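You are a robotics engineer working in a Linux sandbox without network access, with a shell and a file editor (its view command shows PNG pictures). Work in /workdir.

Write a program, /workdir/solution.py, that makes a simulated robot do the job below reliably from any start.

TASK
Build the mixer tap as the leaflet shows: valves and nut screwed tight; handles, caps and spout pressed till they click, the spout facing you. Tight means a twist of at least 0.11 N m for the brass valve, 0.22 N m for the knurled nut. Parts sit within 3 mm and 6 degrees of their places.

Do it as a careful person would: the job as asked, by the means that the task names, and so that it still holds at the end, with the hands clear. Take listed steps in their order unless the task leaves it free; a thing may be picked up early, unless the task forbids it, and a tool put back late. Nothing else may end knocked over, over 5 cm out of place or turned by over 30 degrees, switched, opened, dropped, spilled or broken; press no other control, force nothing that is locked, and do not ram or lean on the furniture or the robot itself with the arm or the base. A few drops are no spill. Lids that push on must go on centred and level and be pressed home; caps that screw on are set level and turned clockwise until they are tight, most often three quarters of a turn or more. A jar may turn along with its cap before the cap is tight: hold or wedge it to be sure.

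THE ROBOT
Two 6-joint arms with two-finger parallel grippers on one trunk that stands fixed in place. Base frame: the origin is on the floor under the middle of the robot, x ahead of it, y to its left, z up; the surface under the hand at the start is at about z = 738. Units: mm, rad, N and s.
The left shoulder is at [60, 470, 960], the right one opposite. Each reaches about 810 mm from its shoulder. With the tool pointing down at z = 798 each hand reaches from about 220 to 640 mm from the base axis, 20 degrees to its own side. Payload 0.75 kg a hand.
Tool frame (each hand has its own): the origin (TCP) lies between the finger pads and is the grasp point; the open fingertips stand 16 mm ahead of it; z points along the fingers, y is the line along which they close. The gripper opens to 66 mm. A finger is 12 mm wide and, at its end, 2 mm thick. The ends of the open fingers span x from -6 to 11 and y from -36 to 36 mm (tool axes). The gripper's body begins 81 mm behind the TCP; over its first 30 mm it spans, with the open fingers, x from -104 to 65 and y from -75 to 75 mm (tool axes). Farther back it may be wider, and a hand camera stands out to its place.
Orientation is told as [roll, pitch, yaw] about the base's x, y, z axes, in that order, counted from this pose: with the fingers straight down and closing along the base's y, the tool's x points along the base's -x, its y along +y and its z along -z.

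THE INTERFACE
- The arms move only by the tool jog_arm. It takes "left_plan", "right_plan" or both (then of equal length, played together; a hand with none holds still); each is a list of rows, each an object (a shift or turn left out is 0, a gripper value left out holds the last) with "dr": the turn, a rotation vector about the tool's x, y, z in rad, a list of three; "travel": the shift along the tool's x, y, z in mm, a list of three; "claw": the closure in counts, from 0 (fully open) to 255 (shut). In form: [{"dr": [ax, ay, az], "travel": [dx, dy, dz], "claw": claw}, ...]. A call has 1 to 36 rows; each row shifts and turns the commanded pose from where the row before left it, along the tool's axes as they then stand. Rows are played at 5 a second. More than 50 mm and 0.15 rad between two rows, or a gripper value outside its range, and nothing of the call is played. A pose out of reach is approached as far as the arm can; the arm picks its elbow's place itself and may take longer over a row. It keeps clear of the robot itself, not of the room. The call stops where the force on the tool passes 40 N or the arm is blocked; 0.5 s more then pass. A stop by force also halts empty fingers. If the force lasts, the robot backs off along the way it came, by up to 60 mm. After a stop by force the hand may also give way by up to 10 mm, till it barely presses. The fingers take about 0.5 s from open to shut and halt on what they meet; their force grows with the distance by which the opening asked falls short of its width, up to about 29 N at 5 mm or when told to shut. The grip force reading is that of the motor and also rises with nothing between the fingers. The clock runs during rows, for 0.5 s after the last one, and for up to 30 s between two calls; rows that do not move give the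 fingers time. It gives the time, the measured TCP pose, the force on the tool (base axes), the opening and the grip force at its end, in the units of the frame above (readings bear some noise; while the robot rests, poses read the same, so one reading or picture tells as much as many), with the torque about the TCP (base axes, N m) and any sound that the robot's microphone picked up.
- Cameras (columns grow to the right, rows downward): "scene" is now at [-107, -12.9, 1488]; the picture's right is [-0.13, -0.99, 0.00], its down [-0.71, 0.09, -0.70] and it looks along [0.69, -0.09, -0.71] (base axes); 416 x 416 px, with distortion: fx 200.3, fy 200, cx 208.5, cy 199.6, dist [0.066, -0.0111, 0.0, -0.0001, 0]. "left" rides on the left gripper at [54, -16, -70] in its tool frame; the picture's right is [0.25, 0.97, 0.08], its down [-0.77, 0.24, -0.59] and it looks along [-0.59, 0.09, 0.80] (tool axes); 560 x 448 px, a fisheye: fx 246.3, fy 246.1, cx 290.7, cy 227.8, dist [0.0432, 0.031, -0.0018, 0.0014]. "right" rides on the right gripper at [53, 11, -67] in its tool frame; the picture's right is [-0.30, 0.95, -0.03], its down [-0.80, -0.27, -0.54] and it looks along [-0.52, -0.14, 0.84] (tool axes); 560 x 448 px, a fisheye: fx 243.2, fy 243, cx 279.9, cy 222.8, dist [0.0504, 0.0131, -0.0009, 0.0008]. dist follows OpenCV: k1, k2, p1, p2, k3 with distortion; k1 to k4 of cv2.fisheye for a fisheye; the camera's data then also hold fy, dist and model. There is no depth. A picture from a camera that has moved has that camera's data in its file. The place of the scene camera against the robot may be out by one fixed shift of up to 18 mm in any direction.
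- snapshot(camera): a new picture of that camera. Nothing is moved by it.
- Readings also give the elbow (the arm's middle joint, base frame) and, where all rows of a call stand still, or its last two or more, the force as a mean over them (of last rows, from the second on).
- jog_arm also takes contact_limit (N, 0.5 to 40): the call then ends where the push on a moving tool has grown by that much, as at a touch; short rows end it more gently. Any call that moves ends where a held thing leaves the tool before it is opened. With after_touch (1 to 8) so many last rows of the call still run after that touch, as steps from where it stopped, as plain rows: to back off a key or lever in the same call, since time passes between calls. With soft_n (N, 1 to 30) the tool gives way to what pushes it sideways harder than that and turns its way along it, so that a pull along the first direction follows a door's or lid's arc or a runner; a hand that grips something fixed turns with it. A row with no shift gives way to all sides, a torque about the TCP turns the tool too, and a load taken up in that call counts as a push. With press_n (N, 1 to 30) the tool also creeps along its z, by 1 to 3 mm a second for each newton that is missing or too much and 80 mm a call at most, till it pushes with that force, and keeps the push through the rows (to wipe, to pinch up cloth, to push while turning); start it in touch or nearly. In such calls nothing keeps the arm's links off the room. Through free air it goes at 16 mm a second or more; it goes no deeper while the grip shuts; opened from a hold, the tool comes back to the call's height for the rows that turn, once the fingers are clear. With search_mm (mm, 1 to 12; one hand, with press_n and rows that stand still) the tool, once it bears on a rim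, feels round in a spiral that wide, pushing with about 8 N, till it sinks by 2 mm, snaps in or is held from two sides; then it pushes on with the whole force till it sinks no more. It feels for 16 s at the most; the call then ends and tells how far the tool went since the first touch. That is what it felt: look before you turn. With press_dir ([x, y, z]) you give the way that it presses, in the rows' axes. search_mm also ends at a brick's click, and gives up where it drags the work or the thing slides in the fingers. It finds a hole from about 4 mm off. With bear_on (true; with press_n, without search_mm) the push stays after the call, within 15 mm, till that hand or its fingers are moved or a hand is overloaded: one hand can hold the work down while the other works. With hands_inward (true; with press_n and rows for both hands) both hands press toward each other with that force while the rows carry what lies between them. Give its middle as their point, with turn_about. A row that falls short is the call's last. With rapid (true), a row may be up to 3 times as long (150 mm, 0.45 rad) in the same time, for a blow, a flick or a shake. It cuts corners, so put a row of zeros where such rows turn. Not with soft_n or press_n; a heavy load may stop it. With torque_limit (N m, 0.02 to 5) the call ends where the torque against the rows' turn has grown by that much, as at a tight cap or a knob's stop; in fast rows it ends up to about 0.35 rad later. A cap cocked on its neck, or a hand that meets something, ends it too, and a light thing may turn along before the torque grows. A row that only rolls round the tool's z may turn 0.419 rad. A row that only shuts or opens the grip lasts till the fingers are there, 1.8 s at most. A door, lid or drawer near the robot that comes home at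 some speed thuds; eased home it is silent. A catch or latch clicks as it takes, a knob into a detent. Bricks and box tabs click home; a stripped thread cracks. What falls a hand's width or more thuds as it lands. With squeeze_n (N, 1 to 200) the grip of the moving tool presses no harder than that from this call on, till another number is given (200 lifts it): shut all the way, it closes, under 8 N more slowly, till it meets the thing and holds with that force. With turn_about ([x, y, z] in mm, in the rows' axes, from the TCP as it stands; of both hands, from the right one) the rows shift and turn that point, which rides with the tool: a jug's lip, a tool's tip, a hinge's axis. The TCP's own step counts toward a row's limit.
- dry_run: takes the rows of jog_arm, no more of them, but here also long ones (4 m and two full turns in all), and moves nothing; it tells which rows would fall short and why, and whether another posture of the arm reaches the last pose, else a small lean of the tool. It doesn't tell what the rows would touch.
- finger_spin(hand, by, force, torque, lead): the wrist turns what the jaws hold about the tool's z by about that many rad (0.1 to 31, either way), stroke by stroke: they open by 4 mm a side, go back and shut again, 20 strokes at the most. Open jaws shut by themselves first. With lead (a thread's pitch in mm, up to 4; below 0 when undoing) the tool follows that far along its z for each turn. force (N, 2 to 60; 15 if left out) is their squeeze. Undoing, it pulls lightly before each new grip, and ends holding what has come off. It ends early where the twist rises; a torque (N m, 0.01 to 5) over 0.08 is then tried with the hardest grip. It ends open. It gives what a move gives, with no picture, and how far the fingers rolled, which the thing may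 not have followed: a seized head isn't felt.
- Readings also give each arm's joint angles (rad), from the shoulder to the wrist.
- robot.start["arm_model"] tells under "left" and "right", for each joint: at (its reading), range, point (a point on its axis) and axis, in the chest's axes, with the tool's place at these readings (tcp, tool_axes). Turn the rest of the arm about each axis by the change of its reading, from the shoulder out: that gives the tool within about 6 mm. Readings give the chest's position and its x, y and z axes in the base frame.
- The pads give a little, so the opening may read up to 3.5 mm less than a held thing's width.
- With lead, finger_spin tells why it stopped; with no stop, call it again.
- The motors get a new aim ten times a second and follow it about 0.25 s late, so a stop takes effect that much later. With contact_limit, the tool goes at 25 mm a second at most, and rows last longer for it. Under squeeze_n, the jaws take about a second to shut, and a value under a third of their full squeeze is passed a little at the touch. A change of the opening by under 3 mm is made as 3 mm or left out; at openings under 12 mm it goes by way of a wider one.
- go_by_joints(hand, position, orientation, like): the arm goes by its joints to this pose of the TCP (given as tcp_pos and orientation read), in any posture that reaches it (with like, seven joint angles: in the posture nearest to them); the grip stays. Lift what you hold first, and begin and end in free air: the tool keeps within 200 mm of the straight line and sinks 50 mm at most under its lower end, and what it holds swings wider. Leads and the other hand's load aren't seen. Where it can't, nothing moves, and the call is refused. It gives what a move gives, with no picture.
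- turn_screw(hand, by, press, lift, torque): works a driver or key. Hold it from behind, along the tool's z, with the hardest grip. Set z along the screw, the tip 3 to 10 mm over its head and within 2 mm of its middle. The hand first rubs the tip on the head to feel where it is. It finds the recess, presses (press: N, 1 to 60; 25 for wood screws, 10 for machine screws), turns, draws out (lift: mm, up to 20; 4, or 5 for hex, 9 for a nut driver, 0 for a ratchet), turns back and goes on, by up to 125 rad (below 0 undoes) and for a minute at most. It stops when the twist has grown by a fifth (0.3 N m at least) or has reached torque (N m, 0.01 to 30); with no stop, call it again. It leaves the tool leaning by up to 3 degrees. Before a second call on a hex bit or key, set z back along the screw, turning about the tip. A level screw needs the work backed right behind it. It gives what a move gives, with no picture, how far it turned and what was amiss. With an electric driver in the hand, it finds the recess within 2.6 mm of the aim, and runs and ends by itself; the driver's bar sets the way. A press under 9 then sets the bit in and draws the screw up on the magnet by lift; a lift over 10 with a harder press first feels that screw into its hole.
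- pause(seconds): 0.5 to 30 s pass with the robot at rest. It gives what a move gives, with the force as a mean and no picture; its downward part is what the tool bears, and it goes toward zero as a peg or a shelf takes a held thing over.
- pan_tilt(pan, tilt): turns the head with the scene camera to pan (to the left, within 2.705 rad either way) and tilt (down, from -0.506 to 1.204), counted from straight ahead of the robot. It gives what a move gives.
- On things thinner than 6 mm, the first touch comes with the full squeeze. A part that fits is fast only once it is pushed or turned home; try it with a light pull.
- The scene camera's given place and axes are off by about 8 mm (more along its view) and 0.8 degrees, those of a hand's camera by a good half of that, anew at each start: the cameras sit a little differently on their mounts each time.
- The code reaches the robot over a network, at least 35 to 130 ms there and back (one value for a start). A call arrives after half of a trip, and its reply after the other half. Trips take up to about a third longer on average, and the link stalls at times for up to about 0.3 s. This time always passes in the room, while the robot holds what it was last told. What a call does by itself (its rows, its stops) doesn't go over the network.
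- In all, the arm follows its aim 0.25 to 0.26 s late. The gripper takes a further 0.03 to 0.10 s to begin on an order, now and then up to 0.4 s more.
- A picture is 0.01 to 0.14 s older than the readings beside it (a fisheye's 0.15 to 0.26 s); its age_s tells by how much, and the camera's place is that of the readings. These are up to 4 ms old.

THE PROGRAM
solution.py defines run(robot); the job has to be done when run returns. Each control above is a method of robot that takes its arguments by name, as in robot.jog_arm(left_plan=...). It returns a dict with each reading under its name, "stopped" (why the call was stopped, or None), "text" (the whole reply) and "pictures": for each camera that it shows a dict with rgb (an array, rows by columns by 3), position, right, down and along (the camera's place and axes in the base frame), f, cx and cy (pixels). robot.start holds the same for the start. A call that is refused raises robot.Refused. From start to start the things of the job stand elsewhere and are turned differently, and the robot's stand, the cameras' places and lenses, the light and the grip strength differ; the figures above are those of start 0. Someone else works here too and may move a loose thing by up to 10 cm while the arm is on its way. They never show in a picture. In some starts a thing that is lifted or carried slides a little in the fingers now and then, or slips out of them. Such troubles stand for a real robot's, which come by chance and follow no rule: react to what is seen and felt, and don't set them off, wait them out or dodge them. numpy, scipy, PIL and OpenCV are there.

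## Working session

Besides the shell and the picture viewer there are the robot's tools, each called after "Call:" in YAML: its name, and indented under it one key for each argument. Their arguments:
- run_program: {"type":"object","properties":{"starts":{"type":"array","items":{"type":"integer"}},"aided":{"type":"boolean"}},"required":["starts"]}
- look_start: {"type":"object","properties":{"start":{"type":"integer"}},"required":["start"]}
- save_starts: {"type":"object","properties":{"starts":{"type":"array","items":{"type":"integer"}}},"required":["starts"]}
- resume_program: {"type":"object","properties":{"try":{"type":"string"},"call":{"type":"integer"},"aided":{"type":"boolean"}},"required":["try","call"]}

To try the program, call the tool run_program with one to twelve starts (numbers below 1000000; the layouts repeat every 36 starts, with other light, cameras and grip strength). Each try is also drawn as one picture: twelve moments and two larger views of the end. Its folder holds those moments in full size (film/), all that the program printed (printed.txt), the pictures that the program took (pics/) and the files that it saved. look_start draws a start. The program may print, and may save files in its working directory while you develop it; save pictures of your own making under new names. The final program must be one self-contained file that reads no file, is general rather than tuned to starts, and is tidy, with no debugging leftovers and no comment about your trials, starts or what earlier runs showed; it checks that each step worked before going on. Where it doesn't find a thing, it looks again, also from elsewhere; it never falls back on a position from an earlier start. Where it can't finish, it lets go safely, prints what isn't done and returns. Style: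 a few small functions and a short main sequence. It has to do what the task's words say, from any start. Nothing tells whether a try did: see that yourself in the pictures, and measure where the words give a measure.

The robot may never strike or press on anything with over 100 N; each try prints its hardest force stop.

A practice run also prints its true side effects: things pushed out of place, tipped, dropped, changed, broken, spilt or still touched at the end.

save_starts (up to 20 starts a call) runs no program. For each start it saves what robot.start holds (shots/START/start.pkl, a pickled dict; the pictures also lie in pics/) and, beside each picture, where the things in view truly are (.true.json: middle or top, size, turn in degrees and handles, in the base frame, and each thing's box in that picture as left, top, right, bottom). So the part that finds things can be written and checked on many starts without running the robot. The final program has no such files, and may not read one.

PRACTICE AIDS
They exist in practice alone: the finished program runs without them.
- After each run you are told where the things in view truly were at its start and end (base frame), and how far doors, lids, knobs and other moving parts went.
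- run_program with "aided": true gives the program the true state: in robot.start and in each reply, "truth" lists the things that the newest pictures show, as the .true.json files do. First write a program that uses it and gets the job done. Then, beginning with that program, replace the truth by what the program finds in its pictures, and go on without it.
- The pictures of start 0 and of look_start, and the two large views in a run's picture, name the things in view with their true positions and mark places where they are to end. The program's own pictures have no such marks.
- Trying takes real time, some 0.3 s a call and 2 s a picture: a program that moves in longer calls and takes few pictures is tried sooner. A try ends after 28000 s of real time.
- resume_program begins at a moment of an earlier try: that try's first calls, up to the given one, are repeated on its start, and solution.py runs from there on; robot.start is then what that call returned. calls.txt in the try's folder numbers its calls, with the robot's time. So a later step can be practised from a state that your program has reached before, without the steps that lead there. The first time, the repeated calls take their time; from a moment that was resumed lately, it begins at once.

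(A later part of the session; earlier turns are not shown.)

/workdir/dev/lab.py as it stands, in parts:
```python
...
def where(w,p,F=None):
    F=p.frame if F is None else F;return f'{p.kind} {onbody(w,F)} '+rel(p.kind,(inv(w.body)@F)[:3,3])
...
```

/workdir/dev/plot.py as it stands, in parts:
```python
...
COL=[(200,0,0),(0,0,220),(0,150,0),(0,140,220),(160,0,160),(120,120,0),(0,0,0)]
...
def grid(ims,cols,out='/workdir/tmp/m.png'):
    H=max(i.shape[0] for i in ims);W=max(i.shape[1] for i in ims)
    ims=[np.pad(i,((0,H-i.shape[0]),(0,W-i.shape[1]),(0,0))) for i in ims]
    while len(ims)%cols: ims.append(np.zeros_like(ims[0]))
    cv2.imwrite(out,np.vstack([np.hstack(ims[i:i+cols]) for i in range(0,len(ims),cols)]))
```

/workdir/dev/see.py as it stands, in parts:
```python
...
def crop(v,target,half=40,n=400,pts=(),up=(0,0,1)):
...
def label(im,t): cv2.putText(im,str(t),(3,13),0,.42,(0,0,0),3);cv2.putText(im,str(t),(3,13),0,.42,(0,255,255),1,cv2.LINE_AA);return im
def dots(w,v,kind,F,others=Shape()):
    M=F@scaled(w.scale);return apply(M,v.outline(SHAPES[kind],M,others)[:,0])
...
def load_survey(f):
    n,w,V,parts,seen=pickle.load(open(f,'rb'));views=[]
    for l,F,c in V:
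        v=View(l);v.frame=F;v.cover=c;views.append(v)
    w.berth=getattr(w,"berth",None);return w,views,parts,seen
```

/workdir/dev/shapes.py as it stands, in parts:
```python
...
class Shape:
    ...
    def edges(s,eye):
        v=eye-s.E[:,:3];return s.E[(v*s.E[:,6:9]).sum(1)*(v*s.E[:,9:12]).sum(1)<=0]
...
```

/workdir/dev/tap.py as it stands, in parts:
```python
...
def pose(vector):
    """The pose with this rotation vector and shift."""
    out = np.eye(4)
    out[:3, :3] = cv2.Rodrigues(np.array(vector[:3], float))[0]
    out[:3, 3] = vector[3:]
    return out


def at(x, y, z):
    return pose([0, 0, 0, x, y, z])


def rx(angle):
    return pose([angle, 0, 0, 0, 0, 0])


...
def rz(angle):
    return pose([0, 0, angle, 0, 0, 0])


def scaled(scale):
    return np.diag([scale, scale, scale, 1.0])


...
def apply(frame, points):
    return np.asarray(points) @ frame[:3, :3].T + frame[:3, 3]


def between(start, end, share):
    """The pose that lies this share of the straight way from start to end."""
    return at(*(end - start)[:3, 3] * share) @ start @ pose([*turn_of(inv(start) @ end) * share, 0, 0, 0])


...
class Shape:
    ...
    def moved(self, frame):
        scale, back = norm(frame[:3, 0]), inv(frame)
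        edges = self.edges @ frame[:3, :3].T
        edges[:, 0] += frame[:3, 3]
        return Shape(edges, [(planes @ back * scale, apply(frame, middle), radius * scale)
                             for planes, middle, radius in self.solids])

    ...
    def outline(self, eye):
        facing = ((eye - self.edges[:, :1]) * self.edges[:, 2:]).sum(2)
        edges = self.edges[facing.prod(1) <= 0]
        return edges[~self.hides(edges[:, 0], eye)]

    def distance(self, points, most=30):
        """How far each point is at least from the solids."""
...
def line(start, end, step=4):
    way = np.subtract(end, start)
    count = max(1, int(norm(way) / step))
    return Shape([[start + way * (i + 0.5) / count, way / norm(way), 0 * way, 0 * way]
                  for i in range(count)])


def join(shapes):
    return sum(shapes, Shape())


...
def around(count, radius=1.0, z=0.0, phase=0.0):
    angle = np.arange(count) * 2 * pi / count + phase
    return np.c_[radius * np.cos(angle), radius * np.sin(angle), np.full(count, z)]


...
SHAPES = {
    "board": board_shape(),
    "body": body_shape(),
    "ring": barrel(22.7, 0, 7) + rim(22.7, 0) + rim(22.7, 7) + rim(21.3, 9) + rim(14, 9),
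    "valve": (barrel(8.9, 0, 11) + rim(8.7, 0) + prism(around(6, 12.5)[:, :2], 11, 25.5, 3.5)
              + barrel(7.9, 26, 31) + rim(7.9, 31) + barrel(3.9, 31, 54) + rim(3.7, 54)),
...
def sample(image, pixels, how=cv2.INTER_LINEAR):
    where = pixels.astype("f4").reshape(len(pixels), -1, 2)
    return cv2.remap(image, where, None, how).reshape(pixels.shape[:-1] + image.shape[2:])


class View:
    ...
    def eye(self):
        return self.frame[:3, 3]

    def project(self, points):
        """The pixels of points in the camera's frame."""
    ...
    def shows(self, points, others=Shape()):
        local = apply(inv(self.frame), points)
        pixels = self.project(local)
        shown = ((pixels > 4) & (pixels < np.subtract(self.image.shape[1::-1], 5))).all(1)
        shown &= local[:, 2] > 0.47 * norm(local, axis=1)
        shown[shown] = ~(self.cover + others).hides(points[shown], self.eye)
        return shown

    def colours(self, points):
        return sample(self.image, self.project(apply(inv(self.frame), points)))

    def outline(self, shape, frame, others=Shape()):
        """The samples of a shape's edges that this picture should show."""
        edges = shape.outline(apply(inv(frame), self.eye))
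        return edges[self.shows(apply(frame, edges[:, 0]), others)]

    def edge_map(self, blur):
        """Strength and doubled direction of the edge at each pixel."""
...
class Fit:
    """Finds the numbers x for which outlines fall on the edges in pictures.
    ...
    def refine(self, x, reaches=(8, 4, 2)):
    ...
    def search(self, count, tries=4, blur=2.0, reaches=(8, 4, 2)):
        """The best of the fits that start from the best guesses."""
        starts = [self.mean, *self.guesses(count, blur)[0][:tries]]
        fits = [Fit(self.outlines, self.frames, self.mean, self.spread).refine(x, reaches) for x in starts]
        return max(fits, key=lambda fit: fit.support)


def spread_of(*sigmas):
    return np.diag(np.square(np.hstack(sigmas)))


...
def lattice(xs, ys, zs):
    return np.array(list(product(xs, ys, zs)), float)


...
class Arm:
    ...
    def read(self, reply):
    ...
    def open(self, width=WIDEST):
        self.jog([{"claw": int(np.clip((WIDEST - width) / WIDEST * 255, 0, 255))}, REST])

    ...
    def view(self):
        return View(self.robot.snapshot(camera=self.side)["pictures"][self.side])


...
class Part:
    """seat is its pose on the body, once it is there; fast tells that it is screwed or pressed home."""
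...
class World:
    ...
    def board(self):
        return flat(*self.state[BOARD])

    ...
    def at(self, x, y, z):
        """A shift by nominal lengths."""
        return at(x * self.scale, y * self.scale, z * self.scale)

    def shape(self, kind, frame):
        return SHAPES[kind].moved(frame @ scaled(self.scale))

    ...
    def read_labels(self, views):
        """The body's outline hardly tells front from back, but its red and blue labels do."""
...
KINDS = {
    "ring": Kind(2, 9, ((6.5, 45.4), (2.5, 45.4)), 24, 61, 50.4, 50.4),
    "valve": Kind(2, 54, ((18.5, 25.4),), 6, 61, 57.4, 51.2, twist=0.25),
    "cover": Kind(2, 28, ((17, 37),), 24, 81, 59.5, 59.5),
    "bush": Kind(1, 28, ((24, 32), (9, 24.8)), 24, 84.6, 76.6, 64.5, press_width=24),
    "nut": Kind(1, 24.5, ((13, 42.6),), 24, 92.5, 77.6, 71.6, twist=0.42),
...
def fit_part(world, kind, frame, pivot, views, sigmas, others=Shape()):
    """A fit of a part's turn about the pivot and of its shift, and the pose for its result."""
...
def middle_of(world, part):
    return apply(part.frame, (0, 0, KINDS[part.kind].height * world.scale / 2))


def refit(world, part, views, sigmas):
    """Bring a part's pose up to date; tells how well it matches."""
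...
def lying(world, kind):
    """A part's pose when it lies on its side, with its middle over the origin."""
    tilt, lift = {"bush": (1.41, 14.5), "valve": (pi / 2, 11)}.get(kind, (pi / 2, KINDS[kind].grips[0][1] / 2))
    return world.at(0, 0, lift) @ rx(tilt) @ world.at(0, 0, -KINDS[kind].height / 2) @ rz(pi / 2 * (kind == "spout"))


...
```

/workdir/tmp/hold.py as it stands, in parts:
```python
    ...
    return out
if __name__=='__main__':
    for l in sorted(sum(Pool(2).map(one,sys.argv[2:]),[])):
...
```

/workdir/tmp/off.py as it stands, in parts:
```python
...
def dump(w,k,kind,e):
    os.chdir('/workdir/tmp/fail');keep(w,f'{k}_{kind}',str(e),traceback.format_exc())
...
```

View /workdir/tmp/m.png

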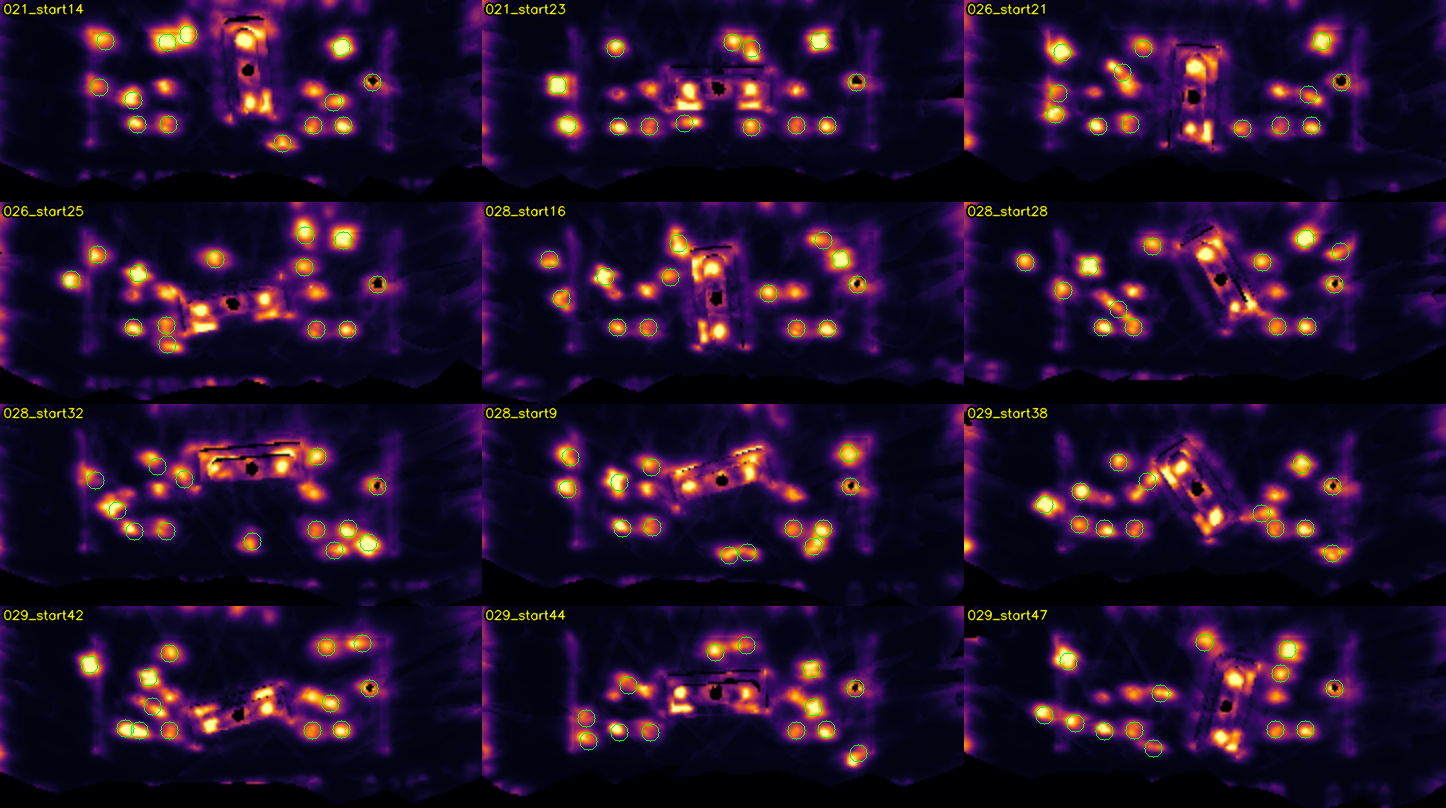

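```bash
cd /workdir/dev && export OMP_NUM_THREADS=1 OPENBLAS_NUM_THREADS=1 && cat > det.py <<'E'
from see import *
import time,sys

def grounded(world, points):
    """The places on the table, the board or the body that lie under these points."""
    points, fixed = np.array(points), world.solids(*world.parts)
    points[:, 2] = world.board[2, 3] - 12 * world.scale
    for level in world.board[2, 3] + np.multiply((0, 8, 24.3, 48.7), world.scale):
        points[fixed.distance(points * (1, 1, 0) + (0, 0, level - 1), 1) < 0, 2] = level
    return points

def clutter(view, points):
    """How rich in bent edges the picture is round each point."""
    field = view.edge_map(1.0)
    bent = cv2.GaussianBlur(norm(field, axis=2), (0, 0), 8) - norm(cv2.GaussianBlur(field, (0, 0), 8), axis=2)
    return sample(bent, view.project(apply(inv(view.frame), points)))

def sites(world, views):
    """The places where something may lie, the likeliest first."""
    middle = world.board if world.berth is None else between(world.board, world.berth, 0.5)
    points = grounded(world, apply(middle, lattice(range(-580, 581, 5), range(-280, 201, 5), [0])))
    shown = np.array([view.shows(points + (0, 0, 12), world.solids()) for view in views])
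    logs = np.log([0.01 + clutter(view, points + (0, 0, 12)) for view in views])
    score = np.exp((shown * logs).sum(0) / shown.sum(0).clip(1)) * (shown.sum(0) > 1)
    found = []
    while len(found) < 60 and score.max() > 0.12:
        found.append(points[score.argmax()])
        score[norm((points - found[-1])[:, :2], axis=1) < 26] = 0
    return found

def grounds(world, site):
    """The planes on which a part at this site may rest: each level near it, and the slope across a step."""
    rim_ = grounded(world, site + around(16, 18)) - site
    slope = np.linalg.lstsq(np.c_[rim_[:, 1], -rim_[:, 0], np.ones(16)], rim_[:, 2])[0]
    planes = [at(*site) @ at(0, 0, z) for z in {0, *rim_[:, 2].round(1)}]
    return planes + [at(*site) @ pose([*np.arctan(slope[:2]), 0, 0, 0, slope[2]])] * (np.ptp(rim_[:, 2]) > 1).item()

def rests(world, kind):
    """The poses in which a part may lie on a plane."""
    yaws = {"handle": (0, pi / 6, pi / 3), "valve": (0, pi / 6)}.get(kind, [0])
    over = world.at(0, 0, KINDS[kind].height) @ rx(pi)
    return ([rz(yaw) @ way_up for yaw in yaws for way_up in (np.eye(4), over)]
            + [rz(i * pi / 6) @ lying(world, kind) for i in range(12 if kind != 'ring' else 0)])

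def best_views(world, views, site, count):
    spots, solids = site + around(8, 16, 14), world.solids()
    worth = [view.shows(spots, solids).mean() ** 2 / norm(view.eye - site) for view in views]
    return [views[i] for i in np.argsort(worth)[::-1][:count] if worth[i]]

def matches(world, views, site, kinds):
    views, found = best_views(world, views, site, 6), []
    planes, solids = grounds(world, site), world.solids()
    for kind in kinds:
        guesses = []
        for plane, rest in product(planes, rests(world, kind)):
            fit, placed = fit_part(world, kind, plane @ rest, site + (0, 0, 12), views[:4], (0.01, 0.01, 0.15, 10, 10, 0.1))
            x, score = fit.guesses(600, 1.5)
            guesses.append((score[0], placed(x[0])))
        for score, frame in sorted(guesses, key=lambda pair: -pair[0])[:2]:
            part = Part(kind, frame)
            if score > 0.12:
                found.append((refit(world, part, views, (0.06, 0.06, 0.15, 2.5, 2.5, 1)), score, part, views))
    return found

def show(w,p):
    M=inv(w.board)@p.frame;return f"{p.kind} {apply(inv(w.board),middle_of(w,p)).round().astype(int)} t{np.degrees(np.arccos(M[2,2].clip(-1,1))):.0f}"
if __name__=='__main__':
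    for f in sys.argv[1:]:
        w,V,parts,seen=load_survey(f);w.parts=[p for p in parts if p.kind=='spout'];w.read_labels(V)
        t=time.time();S=sites(w,V);F=[m for s in S for m in matches(w,V,s,[k for k in KINDS if k!='spout'])]
        print(f,len(S),len(F),round(time.time()-t,1))
        pickle.dump([(a,b,p,[V.index(v) for v in vs]) for a,b,p,vs in F],open(f[:-4]+'.hyp','wb'))
        F.sort(key=lambda m:-m[0])
        for p in parts:
            if p.kind=='spout': continue
            near=[m for m in F if norm(middle_of(w,m[2])-middle_of(w,p))<22];out=[];ks=set()
            for m in near:
                k=(m[2].kind,round(m[2].frame[2,2]))
                if k not in ks: ks.add(k);out.append(f'{m[2].kind[:3]}{k[1]:+d} {m[0]:.2f}/{m[1]:.2f} d{norm(middle_of(w,m[2])-middle_of(w,p)):.0f}')
            print('  ',show(w,p),'|',' | '.join(out[:4]))
        print('   far:',' | '.join(f'{show(w,m[2])} {m[0]:.2f}/{m[1]:.2f}' for m in [m for m in F if min(norm(middle_of(w,m[2])-middle_of(w,p)) for p in parts)>22][:6]))
E
python -m cProfile -o ../tmp/prof det.py ../runs/028_start9/state_survey54.pkl; python -c "
import pstats;pstats.Stats('../tmp/prof').sort_stats('cumtime').print_stats(18)" | tail -22 | cut -c1-130
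```

```text
../runs/028_start9/state_survey54.pkl 60 766 170.5
   nut [-380   87    6] t18 | nut+1 0.54/0.43 d15 | cov-1 0.45/0.40 d14 | cov+1 0.37/0.35 d17 | bus+1 0.36/0.41 d16
   handle [314  97  12] t0 | han+1 0.51/0.27 d1 | han-1 0.47/0.20 d2 | cap+0 0.34/0.23 d12 | bus-1 0.34/0.15 d2
   valve [ 228 -135   10] t90 | val+0 0.42/0.19 d3 | cap+0 0.38/0.25 d18 | nut+0 0.37/0.22 d16 | cap+1 0.35/0.26 d15
   handle [-259   25   12] t0 | han+1 0.47/0.15 d14 | han-1 0.44/0.14 d14 | cap+1 0.37/0.21 d17 | cap-1 0.37/0.22 d17
   valve [  62 -148    1] t81 | nut+0 0.44/0.25 d15 | cap+0 0.41/0.25 d3 | bus+0 0.40/0.33 d7 | han+0 0.29/0.17 d12
   bush [-387    8    2] t0 | cap+1 0.54/0.35 d15 | bus+1 0.54/0.46 d13 | cap-1 0.39/0.35 d16 | bus-1 0.38/0.35 d12
   cover [  16 -157    7] t20 | cov+1 0.43/0.29 d3 | rin-1 0.31/0.26 d2 | nut+1 0.30/0.19 d7 | cap+1 0.28/0.21 d11
   ring [177 -88  12] t0 | rin+1 0.51/0.42 d2 | rin-1 0.47/0.52 d4 | cap+1 0.40/0.36 d7 | nut+1 0.36/0.34 d5
   cover [-178   62   13] t0 | cov+1 0.46/0.43 d15 | cov-1 0.39/0.32 d16 | bus+1 0.36/0.35 d14 | nut-1 0.32/0.33 d15
   ring [-176  -88   12] t0 | rin-1 0.55/0.48 d14 | cap+1 0.36/0.32 d13 | bus+0 0.32/0.25 d11 | nut+1 0.32/0.33 d10
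   cap [251 -88  14] t0 | cap+1 0.67/0.63 d2 | bus-1 0.36/0.34 d5 | nut+1 0.27/0.22 d7 | val+0 0.26/0.16 d6
   cap [-250  -88   14] t0 | cap+1 0.69/0.53 d13 | cap-1 0.55/0.44 d14 | bus-1 0.39/0.26 d11 | nut+1 0.32/0.25 d15
   far: cap [-186    9    9] t11 0.58/0.61 | cap [-186   10    8] t0 0.58/0.61 | cover [68 84 17] t90 0.57/0.24 | cover [60 83 17] t87 0.55/0.32 | cap [177   0   7] t9 0.54/0.56 | cap [68 51 53] t1 0.53/0.24

   ncalls  tottime  percall  cumtime  percall filename:lineno(function)
    383/1    0.004    0.000  171.282  171.282 {built-in method builtins.exec}
        1    0.020    0.020  171.282  171.282 det.py:1(<module>)
       60    0.214    0.004  169.602    2.827 det.py:50(matches)
      766    0.049    0.000  103.134    0.135 /workdir/dev/tap.py:919(refit)
     1532    0.089    0.000   94.734    0.062 /workdir/dev/tap.py:403(search)
     6128    4.675    0.001   80.119    0.013 /workdir/dev/tap.py:380(refine)
   102396   16.992    0.000   54.945    0.001 /workdir/dev/tap.py:319(crossings)
    15240    9.256    0.001   50.975    0.003 /workdir/dev/tap.py:366(guesses)
    15240    0.352    0.000   34.754    0.002 /workdir/dev/tap.py:903(fit_part)
    63344    0.426    0.000   32.662    0.001 /workdir/dev/tap.py:305(outline)
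   165575    0.544    0.000   32.654    0.000 /workdir/dev/tap.py:263(sample)
   165575   29.860    0.000   29.860    0.000 {remap}
  2303191   26.462    0.000   26.462    0.000 {method 'reduce' of 'numpy.ufunc' objects}
   199013    5.542    0.000   23.881    0.000 /workdir/dev/tap.py:356(linear)
   127858   13.754    0.000   22.223    0.000 /workdir/dev/tap.py:99(hides)
   410664    0.255    0.000   16.829    0.000 {method 'mean' of 'numpy.ndarray' objects}
    64514    1.211    0.000   16.431    0.000 /workdir/dev/tap.py:294(shows)
```

```bash
cd /workdir/dev && export OMP_NUM_THREADS=1 OPENBLAS_NUM_THREADS=1 && cat > prep.py <<'E'
from see import *
import sys,os
def align(world, view, sigmas, count):
    frames = [frame @ scaled(world.scale) for frame in (world.board, world.body)]
    outlines = [(view, view.outline(SHAPES[kind], frame, world.solids(kind))) for kind, frame in zip(("board", "body"), frames)]
    fit = Fit(outlines, lambda x: inv(view.frame @ pose(x)) @ frames, np.zeros(6), spread_of(sigmas)).search(count, 4)
    move = view.frame @ pose(fit.x) @ inv(view.frame)
    view.frame, view.cover = move @ view.frame, view.cover.moved(move)
    return fit
os.makedirs('../tmp/sv',exist_ok=True)
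for f in sys.argv[1:]:
    w,V,parts,seen=load_survey(f);w.parts=[p for p in w.parts if p.seat is not None or p in [a.held for a in w.arms]]+[p for p in parts if p.kind=='spout']*(not any(p.kind=='spout' and (p.seat is not None or p in [a.held for a in w.arms]) for p in w.parts));w.read_labels(V)
    e0=np.array([v.eye for v in V]);S=[]
    for v in V: align(w,v,[.004]*3+[7]*3,20000);S.append(align(w,v,[.004]*3+[2]*3,500).support)
    d=np.array([v.eye for v in V])-e0;n=f.split('/')[2].split('start')[1]+'_'+f.split('survey')[1][:-4]
    print(n,int(min(S)*100),norm(d,axis=1).round().astype(int),'scale',round(w.scale,3),round([t for t in seen if t['name']=='tap parts board'][0]['size'][0]/780,3))
    pickle.dump((0,w,[(v.lens,v.frame,v.cover) for v in V],parts,seen),open(f'../tmp/sv/{n}.pkl','wb'))
E
(python prep.py ../runs/02[1-8]*/state_survey54.pkl > ../tmp/a.txt &  python prep.py ../runs/029*/state_survey54.pkl > ../tmp/b.txt; wait); cat ../tmp/a.txt ../tmp/b.txt
```

```text
14_54 63 [14  9 11 10 10 11 10  9 10  5  5  5  1  3  2  1  3  0] scale 0.955 0.955
23_54 62 [5 3 2 1 2 3 2 1 1 2 2 2 2 1 1 0 1 0] scale 0.966 0.969
21_54 58 [13  7 10  7  8 10  8  8 10  3  3  3  3  2  2  1  1  0] scale 0.988 0.988
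25_54 58 [2 3 1 5 2 5 3 3 2 2 1 2 3 2 0 1 0 1] scale 0.992 0.992
16_54 57 [8 4 4 5 5 7 5 6 7 3 2 1 1 1 1 0 1 0] scale 0.974 0.973
28_54 54 [3 4 4 4 3 5 3 3 3 1 2 2 2 1 1 0 1 0] scale 0.942 0.946
32_54 40 [20 15 17 15 17 19 18 19 21  3  3  2  2  1  3  2  2  0] scale 0.989 0.988
9_54 55 [18 15 14 13 13 14 14 16 16  3  4  2  2  2  2  0  1  0] scale 0.928 0.928
38_54 52 [ 7 10  2  2  2  3  1  2  3  5  6  4  2  0  1  0  1  0] scale 0.926 0.928
42_54 60 [7 4 3 1 2 2 1 0 0 1 1 1 2 2 1 1 1 0] scale 0.934 0.936
44_54 52 [21 14 13 12 11 14  8 12 13  2  2  2  1  1  0  0  0  0] scale 0.959 0.96
47_54 51 [ 7 13 10  7  9 11  9 10 11  4  4  3  3  3  4 14  2  0] scale 0.937 0.931
48_54 52 [ 6  8  7  8  9 11 10 13 10  2  2  1  1  1  1  0  0  0] scale 0.925 0.924
49_54 60 [1 2 1 1 2 1 2 2 2 3 3 2 2 2 2 1 1 0] scale 0.934 0.933
51_54 59 [2 7 2 2 2 4 1 4 3 2 2 2 1 1 3 1 1 0] scale 0.961 0.964
53_54 59 [9 7 2 2 2 2 5 5 5 2 1 2 2 2 1 2 1 0] scale 0.93 0.932
54_54 59 [6 5 6 6 7 7 5 5 6 1 3 1 1 2 1 1 1 0] scale 0.971 0.967
56_54 61 [8 3 3 5 6 6 5 6 5 1 2 1 2 2 1 1 3 0] scale 0.964 0.963
63_54 53 [1 3 3 2 2 2 2 2 3 2 3 2 2 1 2 0 1 0] scale 0.941 0.945
65_54 58 [3 5 5 2 4 5 6 6 5 1 1 1 2 1 1 1 0 0] scale 0.959 0.962
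```

```bash
cd /workdir/dev && export OMP_NUM_THREADS=1 OPENBLAS_NUM_THREADS=1 && python - <<'E'
s=open('prep.py').read()
s=s.replace("    for v in V: align(w,v,[.004]*3+[7]*3,20000);S.append(align(w,v,[.004]*3+[2]*3,500).support)\n","""    last=np.zeros(3)
    for v in V[::-1]:
        F0,C0=v.frame,v.cover;R=[]
        for sh,sg in((last,3),(last*0,10)):
            v.frame,v.cover=at(*sh)@F0,C0.moved(at(*sh));align(w,v,[.004]*3+[sg]*3,20000);R.append((align(w,v,[.004]*3+[2]*3,500).support,v.frame,v.cover))
        s,v.frame,v.cover=max(R,key=lambda r:r[0]);S.append(s);last=(v.frame-F0)[:3,3]
""")
open('prep.py','w').write(s)
E
(python prep.py ../runs/02[1-8]*/state_survey54.pkl > ../tmp/a.txt &  python prep.py ../runs/029*/state_survey54.pkl > ../tmp/b.txt; wait); cat ../tmp/a.txt ../tmp/b.txt | cut -c1-9 | tr '\n' ' '
python - <<'E'
from det import *
ims=[]
for n in (9,32):
    w,V,parts,seen=load_survey(f'../tmp/sv/{n}_54.pkl')
    for k in range(3):
        for p in sorted(parts,key=lambda p:p.kind):
            if p.kind!='spout':
                v=best_views(w,V,middle_of(w,p)-(0,0,12),6)[k];ims.append(crop(v,middle_of(w,p),36,130,up=(1,0,0)))
grid(ims,12)
E
```

```text
14_54 63  23_54 62  21_54 58  25_54 58  16_54 57  28_54 54  32_54 46  9_54 56 [ 38_54 52  42_54 60  44_54 52  47_54 52  48_54 52  49_54 60  51_54 59  53_54 59  54_54 59  56_54 62  63_54 53  65_54 58  
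```

View /workdir/tmp/m.png

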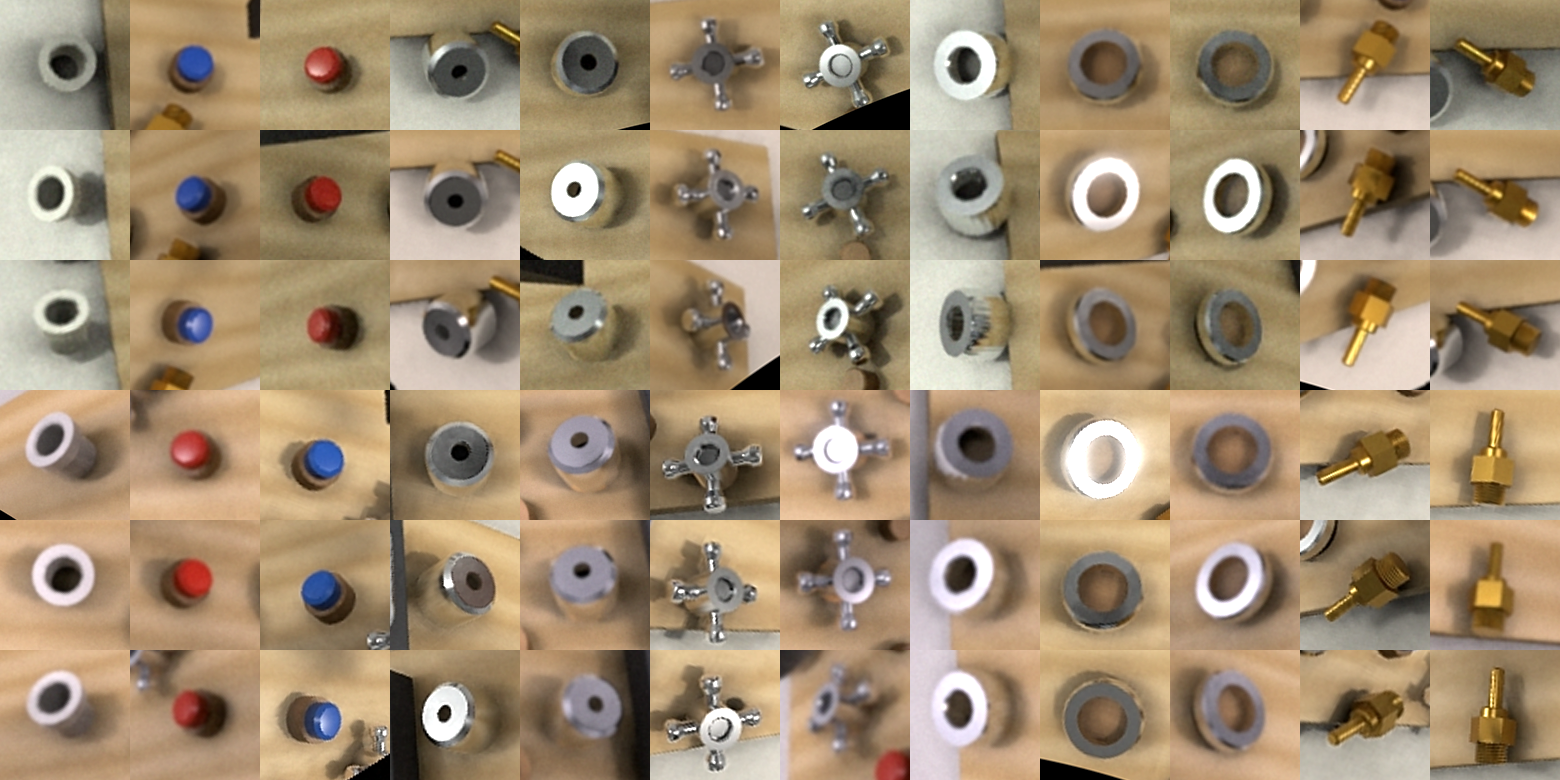

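```bash
cd /workdir/dev && export OMP_NUM_THREADS=1 OPENBLAS_NUM_THREADS=1 && python - <<'E'
from det import *
from plot import COL
ims={k:np.full((300,380,3),255,'u1') for k in list(KINDS)[:7]+['peg']}
def tints(world,view,points):
    plain=apply(world.board,lattice(range(-340,341,20),range(-130,131,20),[0]));plain=plain[view.shows(plain,world.solids())]
    logs=np.log((view.colours(points)+5)/(np.median(view.colours(plain),0)+5))
    return logs[:,::2]-logs[:,1:2]
for f in sorted(glob.glob('../tmp/sv/*_54.pkl')):
    w,V,parts,seen=load_survey(f)
    for p in parts+[Part('cap',w.board@w.at(x,0,0),None) for x in(-190,190)]:
        if p.kind=='spout' or (p.frame[2,2]<.99 and p.kind!='valve'): continue
        for v in best_views(w,V,middle_of(w,p)-(0,0,12),4):
            P=dots(w,v,p.kind,p.frame,w.solids());m=middle_of(w,p)
            if len(P)<5: continue
            for t in tints(w,v,m+(P-m)*.8)[::3]: cv2.circle(ims[p.kind if p.red is not None else 'peg'],(int(190+t[0]*90),int(150-t[1]*70)),0,(200,0,0))
for k,im in ims.items():
    for a in np.arange(-2,2.1,.5): cv2.line(im,(int(190+a*90),0),(int(190+a*90),300),(0,0,0) if a==0 else (200,200,200));cv2.line(im,(0,int(150+a*70)),(380,int(150+a*70)),(0,0,0) if a==0 else (200,200,200))
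    label(im,k)
grid(list(ims.values()),4)
E
```

```text
(no output)
```

View /workdir/tmp/m.png

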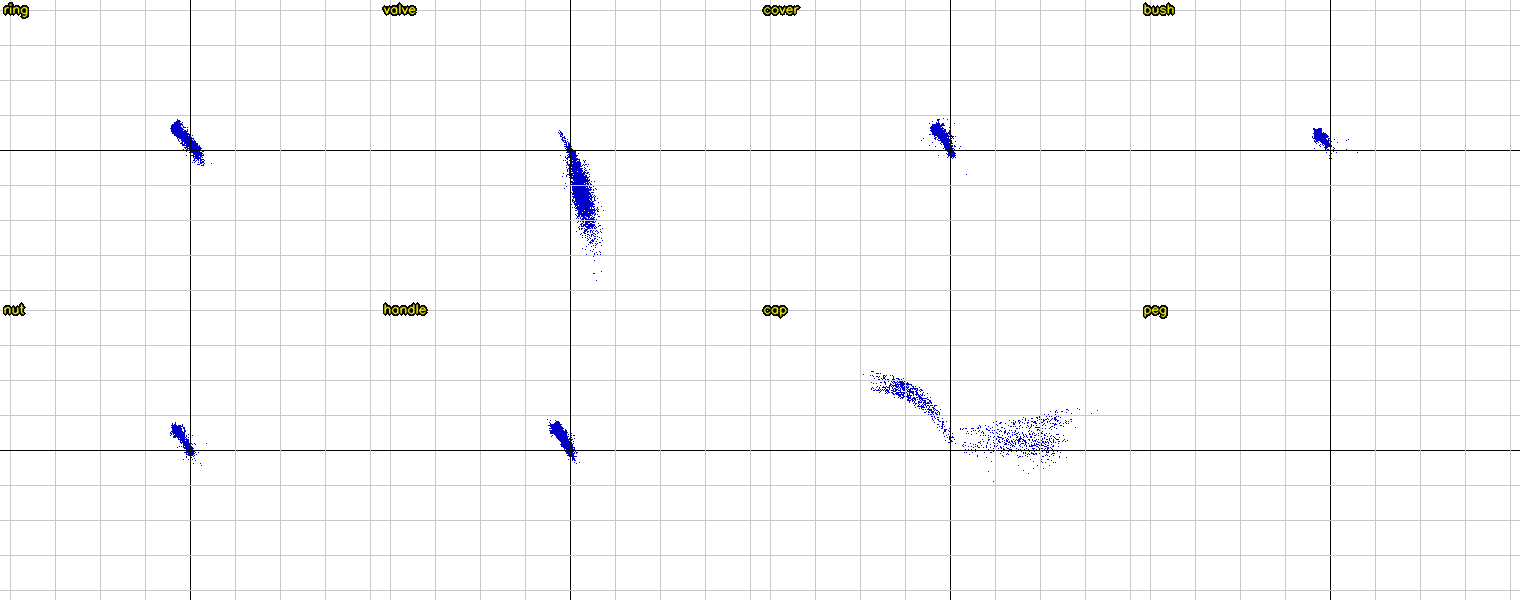

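```bash
cd /workdir/dev && export OMP_NUM_THREADS=1 OPENBLAS_NUM_THREADS=1 && cat > det.py <<'E'
from see import *
import time,sys
TINTS = {"wood": (0.03, -0.03), "grey": (-0.15, 0.3), "brass": (0.12, -0.55), "red": (0.9, 0.2), "blue": (-0.5, 0.9)}
STOCK = ([(kind, "grey") for kind in ("ring", "ring", "cover", "cover", "bush", "nut", "handle", "handle")]
         + [("valve", "brass")] * 2 + [("cap", "red"), ("cap", "blue")])

def grounded(world, points):
    """The places on the table, the board or the body that lie under these points."""
    points, fixed = np.array(points), world.solids(*world.parts)
    points[:, 2] = world.board[2, 3] - 12 * world.scale
    for level in world.board[2, 3] + np.multiply((0, 8, 24.3, 48.7), world.scale):
        points[fixed.distance(points * (1, 1, 0) + (0, 0, level - 1), 1) < 0, 2] = level
    return points

def tint_maps(world, view):
    """For each colour, the pixels that have it. Colours are told against the board's wood."""
    def chroma(colours):
        return np.log((colours[..., ::2] + 5) / (colours[..., 1:2] + 5))
    wood = apply(world.board, lattice(range(-340, 341, 20), range(-130, 131, 20), [0]))
    tint = chroma(view.image) - chroma(np.median(view.colours(wood[view.shows(wood, world.solids())]), 0))
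    nearest = np.argmin([norm(tint - usual, axis=2) for usual in TINTS.values()], 0)
    return {name: (nearest == i).astype("f4") for i, name in enumerate(TINTS)}

def pick_(view,image,points): return sample(image, view.project(apply(inv(view.frame), points)))

def sites(world, views):
    """For each colour, the places where something of that colour may lie, the likeliest first."""
    middle = world.board if world.berth is None else between(world.board, world.berth, 0.5)
    points = grounded(world, apply(middle, lattice(range(-580, 581, 5), range(-280, 201, 5), [0])))
    logs, count = 0, 0
    for view in views:
        field = view.edge_map(1.0)
        bent = cv2.GaussianBlur(norm(field, axis=2), (0, 0), 8) - norm(cv2.GaussianBlur(field, (0, 0), 8), axis=2)
        maps = [(0.01 + bent) * (0.02 + cv2.GaussianBlur(tint, (0, 0), 8)) for tint in view.tints.values()]
        shown = view.shows(points + (0, 0, 14), world.solids())
        logs, count = logs + shown * np.log([pick_(view, m, points + (0, 0, 14)) for m in maps]), count + shown
    scores = np.exp(logs / count.clip(1)) * (count > 1) * np.where(points[:, 2] > world.board[2, 3] + 15, 0.3, 1)
    found = {name: [] for name in TINTS}
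    for (name, score), _ in product(zip(TINTS, scores), range(40)):
        found[name].append(points[score.argmax()])
        score[norm((points - found[name][-1])[:, :2], axis=1) < 28] = 0
    return found

def grounds(world, site):
    """The planes on which a part at this site may rest: each level near it, and the slope across a step."""
    rim_ = grounded(world, site + around(16, 18)) - site
    slope = np.linalg.lstsq(np.c_[rim_[:, 1], -rim_[:, 0], np.ones(16)], rim_[:, 2])[0]
    planes = [at(*site) @ at(0, 0, z) for z in {0, *rim_[:, 2].round(1)}]
    return planes + [at(*site) @ pose([*np.arctan(slope[:2]), 0, 0, 0, slope[2]])] * (np.ptp(rim_[:, 2]) > 9).item()

def rests(world, kind):
    """The poses in which a part may lie on a plane."""
    yaws = {"handle": (0, pi / 6, pi / 3), "valve": (0, pi / 6)}.get(kind, [0])
    over = world.at(0, 0, KINDS[kind].height) @ rx(pi)
    return ([rz(yaw) @ way_up for yaw in yaws for way_up in (np.eye(4), over)]
            + [rz(i * pi / 6) @ lying(world, kind) for i in range(12 if kind != 'ring' else 0)])

def best_views(world, views, site, count):
    spots, solids = site + around(8, 16, 14), world.solids()
    worth = [view.shows(spots, solids).mean() ** 2 / norm(view.eye - site) for view in views]
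    return [views[i] for i in np.argsort(worth)[::-1][:count] if worth[i]]

def judge(world, views, part):
    for sigmas, reaches in (((0.1, 0.1, 0.15, 3, 3, 2), (4, 2)), ((0.05, 0.05, 0.1, 2, 2, 1), (3, 2))):
        fit, placed = fit_part(world, part.kind, part.frame, middle_of(world, part), views, sigmas, world.solids())
        part.frame = placed(fit.refine(fit.x, reaches).x)
    inner = part.frame @ world.at(0, 0, KINDS[part.kind].height / 10) @ scaled(0.8 * world.scale)
    tint = np.concatenate([[0]]+[pick_(view, view.tints[part.red], apply(inner, edges[:, 0])) for view, edges in fit.outlines if len(edges)]).mean()
    depth = -world.solids().distance(world.shape(part.kind, part.frame).edges[:, 0], 1).min()
    return fit.support, tint, depth

def matches(world, views, site, kinds, colour):
    views, found = best_views(world, views, site, 6), []
    planes = grounds(world, site)
    for kind in kinds:
        guesses = []
        for plane, rest in product(planes, rests(world, kind)):
            fit, placed = fit_part(world, kind, plane @ rest, site + (0, 0, 12), views[:4], (0.01, 0.01, 0.15, 10, 10, 0.1))
            x, score = fit.guesses(600, 1.5)
            guesses.append((score[0], placed(x[0])))
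        for score, frame in sorted(guesses, key=lambda pair: -pair[0])[:3]:
            part = Part(kind, frame, colour)
            if score > 0.1:
                found.append((*judge(world, views, part), score, part))
    return found

def show(w,p):
    M=inv(w.board)@p.frame;return f"{p.kind[:3]}{apply(inv(w.board),middle_of(w,p)).round().astype(int).tolist()}t{np.degrees(np.arccos(M[2,2].clip(-1,1))):.0f}".replace(' ','')
if __name__=='__main__':
    for f in sys.argv[1:]:
        w,V,parts,seen=load_survey(f);t=time.time();F=[]
        for v in V: v.tints=tint_maps(w,v)
        S=sites(w,V)
        for c in TINTS:
            kinds=[k for k,cc in STOCK if cc==c]
            F+=[m for s in S[c][:2*len(kinds)+3] if kinds for m in matches(w,V,s,set(kinds),c)]
        r=[(p.kind[:2],int(d.argmin()),int(d.min())) for p in parts if p.kind!='spout' for d in [norm((S['brass' if p.kind=='valve' else 'grey' if p.kind!='cap' else 'red' if p.red else 'blue'][:19]-middle_of(w,p))[:,:2],axis=1)]]
        print(f[10:],len(F),round(time.time()-t),' '.join('%s%d/%d'%x for x in sorted(r,key=lambda x:x[1])))
        pickle.dump(F,open(f[:-4]+'.hyp','wb'))
E
ls ../tmp/sv/*_54.pkl | xargs -P2 -n5 python det.py
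```

```text
/workdir/dev/det.py:36: RuntimeWarning: divide by zero encountered in log
  logs, count = logs + shown * np.log([pick_(view, m, points + (0, 0, 14)) for m in maps]), count + shown
/workdir/dev/det.py:36: RuntimeWarning: invalid value encountered in multiply
  logs, count = logs + shown * np.log([pick_(view, m, points + (0, 0, 14)) for m in maps]), count + shown
/workdir/dev/det.py:36: RuntimeWarning: divide by zero encountered in log
  logs, count = logs + shown * np.log([pick_(view, m, points + (0, 0, 14)) for m in maps]), count + shown
/workdir/dev/det.py:36: RuntimeWarning: invalid value encountered in multiply
  logs, count = logs + shown * np.log([pick_(view, m, points + (0, 0, 14)) for m in maps]), count + shown
Traceback (most recent call last):
  File "/workdir/dev/det.py", line 96, in <module>
    F+=[m for s in S[c][:2*len(kinds)+3] if kinds for m in matches(w,V,s,set(kinds),c)]
                                                           ~~~~~~~^^^^^^^^^^^^^^^^^^^^
  File "/workdir/dev/det.py", line 79, in matches
    x, score = fit.guesses(600, 1.5)
               ~~~~~~~~~~~^^^^^^^^^^
  File "/workdir/dev/tap.py", line 371, in guesses
    for _, view, pixels, normals, slopes in self.linear(self.mean):
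                                            ~~~~~~~~~~~^^^^^^^^^^^
  File "/workdir/dev/tap.py", line 357, in linear
    frames = np.array([self.frames(x + d) for d in 1e-4 * np.eye(len(x) + 1, len(x), -1)])
                       ~~~~~~~~~~~^^^^^^^
  File "/workdir/dev/tap.py", line 912, in <lambda>
    return Fit(outlines, lambda x: cameras @ (placed(x) @ size), np.zeros(6), spread_of(sigmas)), placed
                                   ~~~~~~~~^~~~~~~~~~~~~~~~~~~~
ValueError: matmul: Input operand 1 has a mismatch in its core dimension 0, with gufunc signature (n?,k),(k,m?)->(n?,m?) (size 4 is different from 0)
Traceback (most recent call last):
  File "/workdir/dev/det.py", line 96, in <module>
    F+=[m for s in S[c][:2*len(kinds)+3] if kinds for m in matches(w,V,s,set(kinds),c)]
                                                           ~~~~~~~^^^^^^^^^^^^^^^^^^^^
  File "/workdir/dev/det.py", line 79, in matches
    x, score = fit.guesses(600, 1.5)
               ~~~~~~~~~~~^^^^^^^^^^
  File "/workdir/dev/tap.py", line 371, in guesses
    for _, view, pixels, normals, slopes in self.linear(self.mean):
                                            ~~~~~~~~~~~^^^^^^^^^^^
  File "/workdir/dev/tap.py", line 357, in linear
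    frames = np.array([self.frames(x + d) for d in 1e-4 * np.eye(len(x) + 1, len(x), -1)])
                       ~~~~~~~~~~~^^^^^^^
  File "/workdir/dev/tap.py", line 912, in <lambda>
    return Fit(outlines, lambda x: cameras @ (placed(x) @ size), np.zeros(6), spread_of(sigmas)), placed
                                   ~~~~~~~~^~~~~~~~~~~~~~~~~~~~
ValueError: matmul: Input operand 1 has a mismatch in its core dimension 0, with gufunc signature (n?,k),(k,m?)->(n?,m?) (size 4 is different from 0)
/workdir/dev/det.py:36: RuntimeWarning: divide by zero encountered in log
  logs, count = logs + shown * np.log([pick_(view, m, points + (0, 0, 14)) for m in maps]), count + shown
/workdir/dev/det.py:36: RuntimeWarning: invalid value encountered in multiply
  logs, count = logs + shown * np.log([pick_(view, m, points + (0, 0, 14)) for m in maps]), count + shown
/workdir/dev/det.py:36: RuntimeWarning: divide by zero encountered in log
  logs, count = logs + shown * np.log([pick_(view, m, points + (0, 0, 14)) for m in maps]), count + shown
/workdir/dev/det.py:36: RuntimeWarning: invalid value encountered in multiply
  logs, count = logs + shown * np.log([pick_(view, m, points + (0, 0, 14)) for m in maps]), count + shown
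Traceback (most recent call last):
  File "/workdir/dev/det.py", line 96, in <module>
    F+=[m for s in S[c][:2*len(kinds)+3] if kinds for m in matches(w,V,s,set(kinds),c)]
                                                           ~~~~~~~^^^^^^^^^^^^^^^^^^^^
  File "/workdir/dev/det.py", line 79, in matches
    x, score = fit.guesses(600, 1.5)
               ~~~~~~~~~~~^^^^^^^^^^
  File "/workdir/dev/tap.py", line 371, in guesses
    for _, view, pixels, normals, slopes in self.linear(self.mean):
                                            ~~~~~~~~~~~^^^^^^^^^^^
  File "/workdir/dev/tap.py", line 357, in linear
    frames = np.array([self.frames(x + d) for d in 1e-4 * np.eye(len(x) + 1, len(x), -1)])
                       ~~~~~~~~~~~^^^^^^^
  File "/workdir/dev/tap.py", line 912, in <lambda>
    return Fit(outlines, lambda x: cameras @ (placed(x) @ size), np.zeros(6), spread_of(sigmas)), placed
                                   ~~~~~~~~^~~~~~~~~~~~~~~~~~~~
ValueError: matmul: Input operand 1 has a mismatch in its core dimension 0, with gufunc signature (n?,k),(k,m?)->(n?,m?) (size 4 is different from 0)
Traceback (most recent call last):
  File "/workdir/dev/det.py", line 96, in <module>
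    F+=[m for s in S[c][:2*len(kinds)+3] if kinds for m in matches(w,V,s,set(kinds),c)]
                                                           ~~~~~~~^^^^^^^^^^^^^^^^^^^^
  File "/workdir/dev/det.py", line 79, in matches
    x, score = fit.guesses(600, 1.5)
               ~~~~~~~~~~~^^^^^^^^^^
  File "/workdir/dev/tap.py", line 371, in guesses
    for _, view, pixels, normals, slopes in self.linear(self.mean):
                                            ~~~~~~~~~~~^^^^^^^^^^^
  File "/workdir/dev/tap.py", line 357, in linear
    frames = np.array([self.frames(x + d) for d in 1e-4 * np.eye(len(x) + 1, len(x), -1)])
                       ~~~~~~~~~~~^^^^^^^
  File "/workdir/dev/tap.py", line 912, in <lambda>
    return Fit(outlines, lambda x: cameras @ (placed(x) @ size), np.zeros(6), spread_of(sigmas)), placed
                                   ~~~~~~~~^~~~~~~~~~~~~~~~~~~~
ValueError: matmul: Input operand 1 has a mismatch in its core dimension 0, with gufunc signature (n?,k),(k,m?)->(n?,m?) (size 4 is different from 0)
```

```bash
cd /workdir/dev && export OMP_NUM_THREADS=1 OPENBLAS_NUM_THREADS=1 && sed -i 's/np.log(\[pick_(view, m, points + (0, 0, 14)) for m in maps\])/np.log([1e-6+pick_(view, m, points + (0, 0, 14)) for m in maps])/' det.py && ls ../tmp/sv/*_54.pkl | xargs -P2 -n5 python det.py 2>&1 | tail -24
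```

```text
28_54.pkl 306 22 bu0/4 ca0/5 ca0/5 ha1/9 ha2/5 va2/11 nu3/10 co4/9 va5/12 co5/3 ri13/11 ri18/12
32_54.pkl 318 24 ha0/5 ca0/2 va0/14 ca0/5 ha1/0 co2/5 va3/13 bu3/9 co4/4 nu5/12 ri6/14 ri13/14
38_54.pkl 319 23 ha0/3 va0/10 ca0/6 ca0/6 va1/2 bu1/2 co2/4 co5/6 ha7/5 nu8/9 ri12/16 ri15/11
42_54.pkl 298 24 ca0/3 ca0/2 ha0/6 bu1/1 ha2/1 co3/8 va4/11 nu5/7 va5/15 co6/5 ri14/11 ri18/14
44_54.pkl 307 18 bu0/11 ca0/8 ca0/3 ha1/2 va2/5 co2/5 co3/5 ha4/4 va5/15 nu6/14 ri11/11 ri15/13
14_54.pkl 325 24 va0/14 bu0/4 ca0/3 ca0/3 ha1/7 va1/13 ha2/5 nu3/4 co4/11 co5/6 ri12/15 ri18/14
16_54.pkl 308 20 va0/13 bu0/15 ca0/2 ca0/5 nu1/4 ha2/2 co3/6 va4/12 co4/1 ha6/3 ri10/12 ri11/14
21_54.pkl 316 24 bu0/9 ca0/3 ca0/0 ha1/5 ha2/6 va2/12 nu3/11 va3/10 co4/3 co5/9 ri9/13 ri12/19
23_54.pkl 308 22 ca0/4 ca0/1 ha0/7 nu1/6 va1/15 ha2/4 va3/13 bu3/9 co4/6 co5/8 ri14/11 ri16/15
25_54.pkl 306 22 va0/13 bu0/8 ca0/2 ca0/4 ha1/13 va1/8 ha2/1 co3/7 co5/3 nu9/6 ri15/15 ri16/11
54_54.pkl 301 22 ha0/8 ca0/4 ca0/1 nu1/7 va1/14 va2/12 bu2/10 co3/5 ri3/145 co4/8 ha5/4 ri12/14
56_54.pkl 312 24 ha0/6 ca0/5 ca0/4 nu1/13 va1/14 ha2/7 va2/12 co3/4 bu4/6 co6/6 ri11/14 ri16/13
63_54.pkl 320 25 va0/12 ha0/4 ca0/5 ca0/4 va1/15 bu1/10 nu2/7 co3/4 ri3/119 co4/3 ha6/0 ri15/12
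65_54.pkl 311 24 ha0/12 ca0/5 ca0/0 bu1/4 ri1/114 ha2/2 va3/6 co3/13 nu4/8 va5/13 co5/7 ri13/13
9_54.pkl 314 22 va0/12 bu0/3 ca0/6 ca0/1 nu1/12 va1/3 co2/7 ha3/1 co4/2 ha5/6 ri11/69 ri14/17
47_54.pkl 323 31 ca0/3 ca0/4 bu0/5 ha1/9 va1/9 co2/11 va3/15 ha3/4 nu4/12 co5/2 ri6/118 ri11/10
48_54.pkl 314 26 bu0/5 ca0/6 ca0/3 ha1/6 nu2/10 va3/13 co3/12 ha4/2 va5/14 co6/1 ri14/14 ri15/12
49_54.pkl 320 25 ca0/2 ca0/4 bu0/2 va1/6 co1/2 co2/9 ha3/12 va3/14 ha6/3 nu7/10 ri14/13 ri15/73
51_54.pkl 306 21 ca0/1 ha0/4 va0/10 ca0/7 co1/9 va2/13 ha3/3 co4/13 bu5/5 nu6/4 ri15/17 ri16/12
53_54.pkl 303 21 va0/11 ha0/10 ca0/1 ca0/3 va1/11 co1/9 ha4/3 co5/5 ri5/105 bu6/6 ri7/58 nu12/8
```

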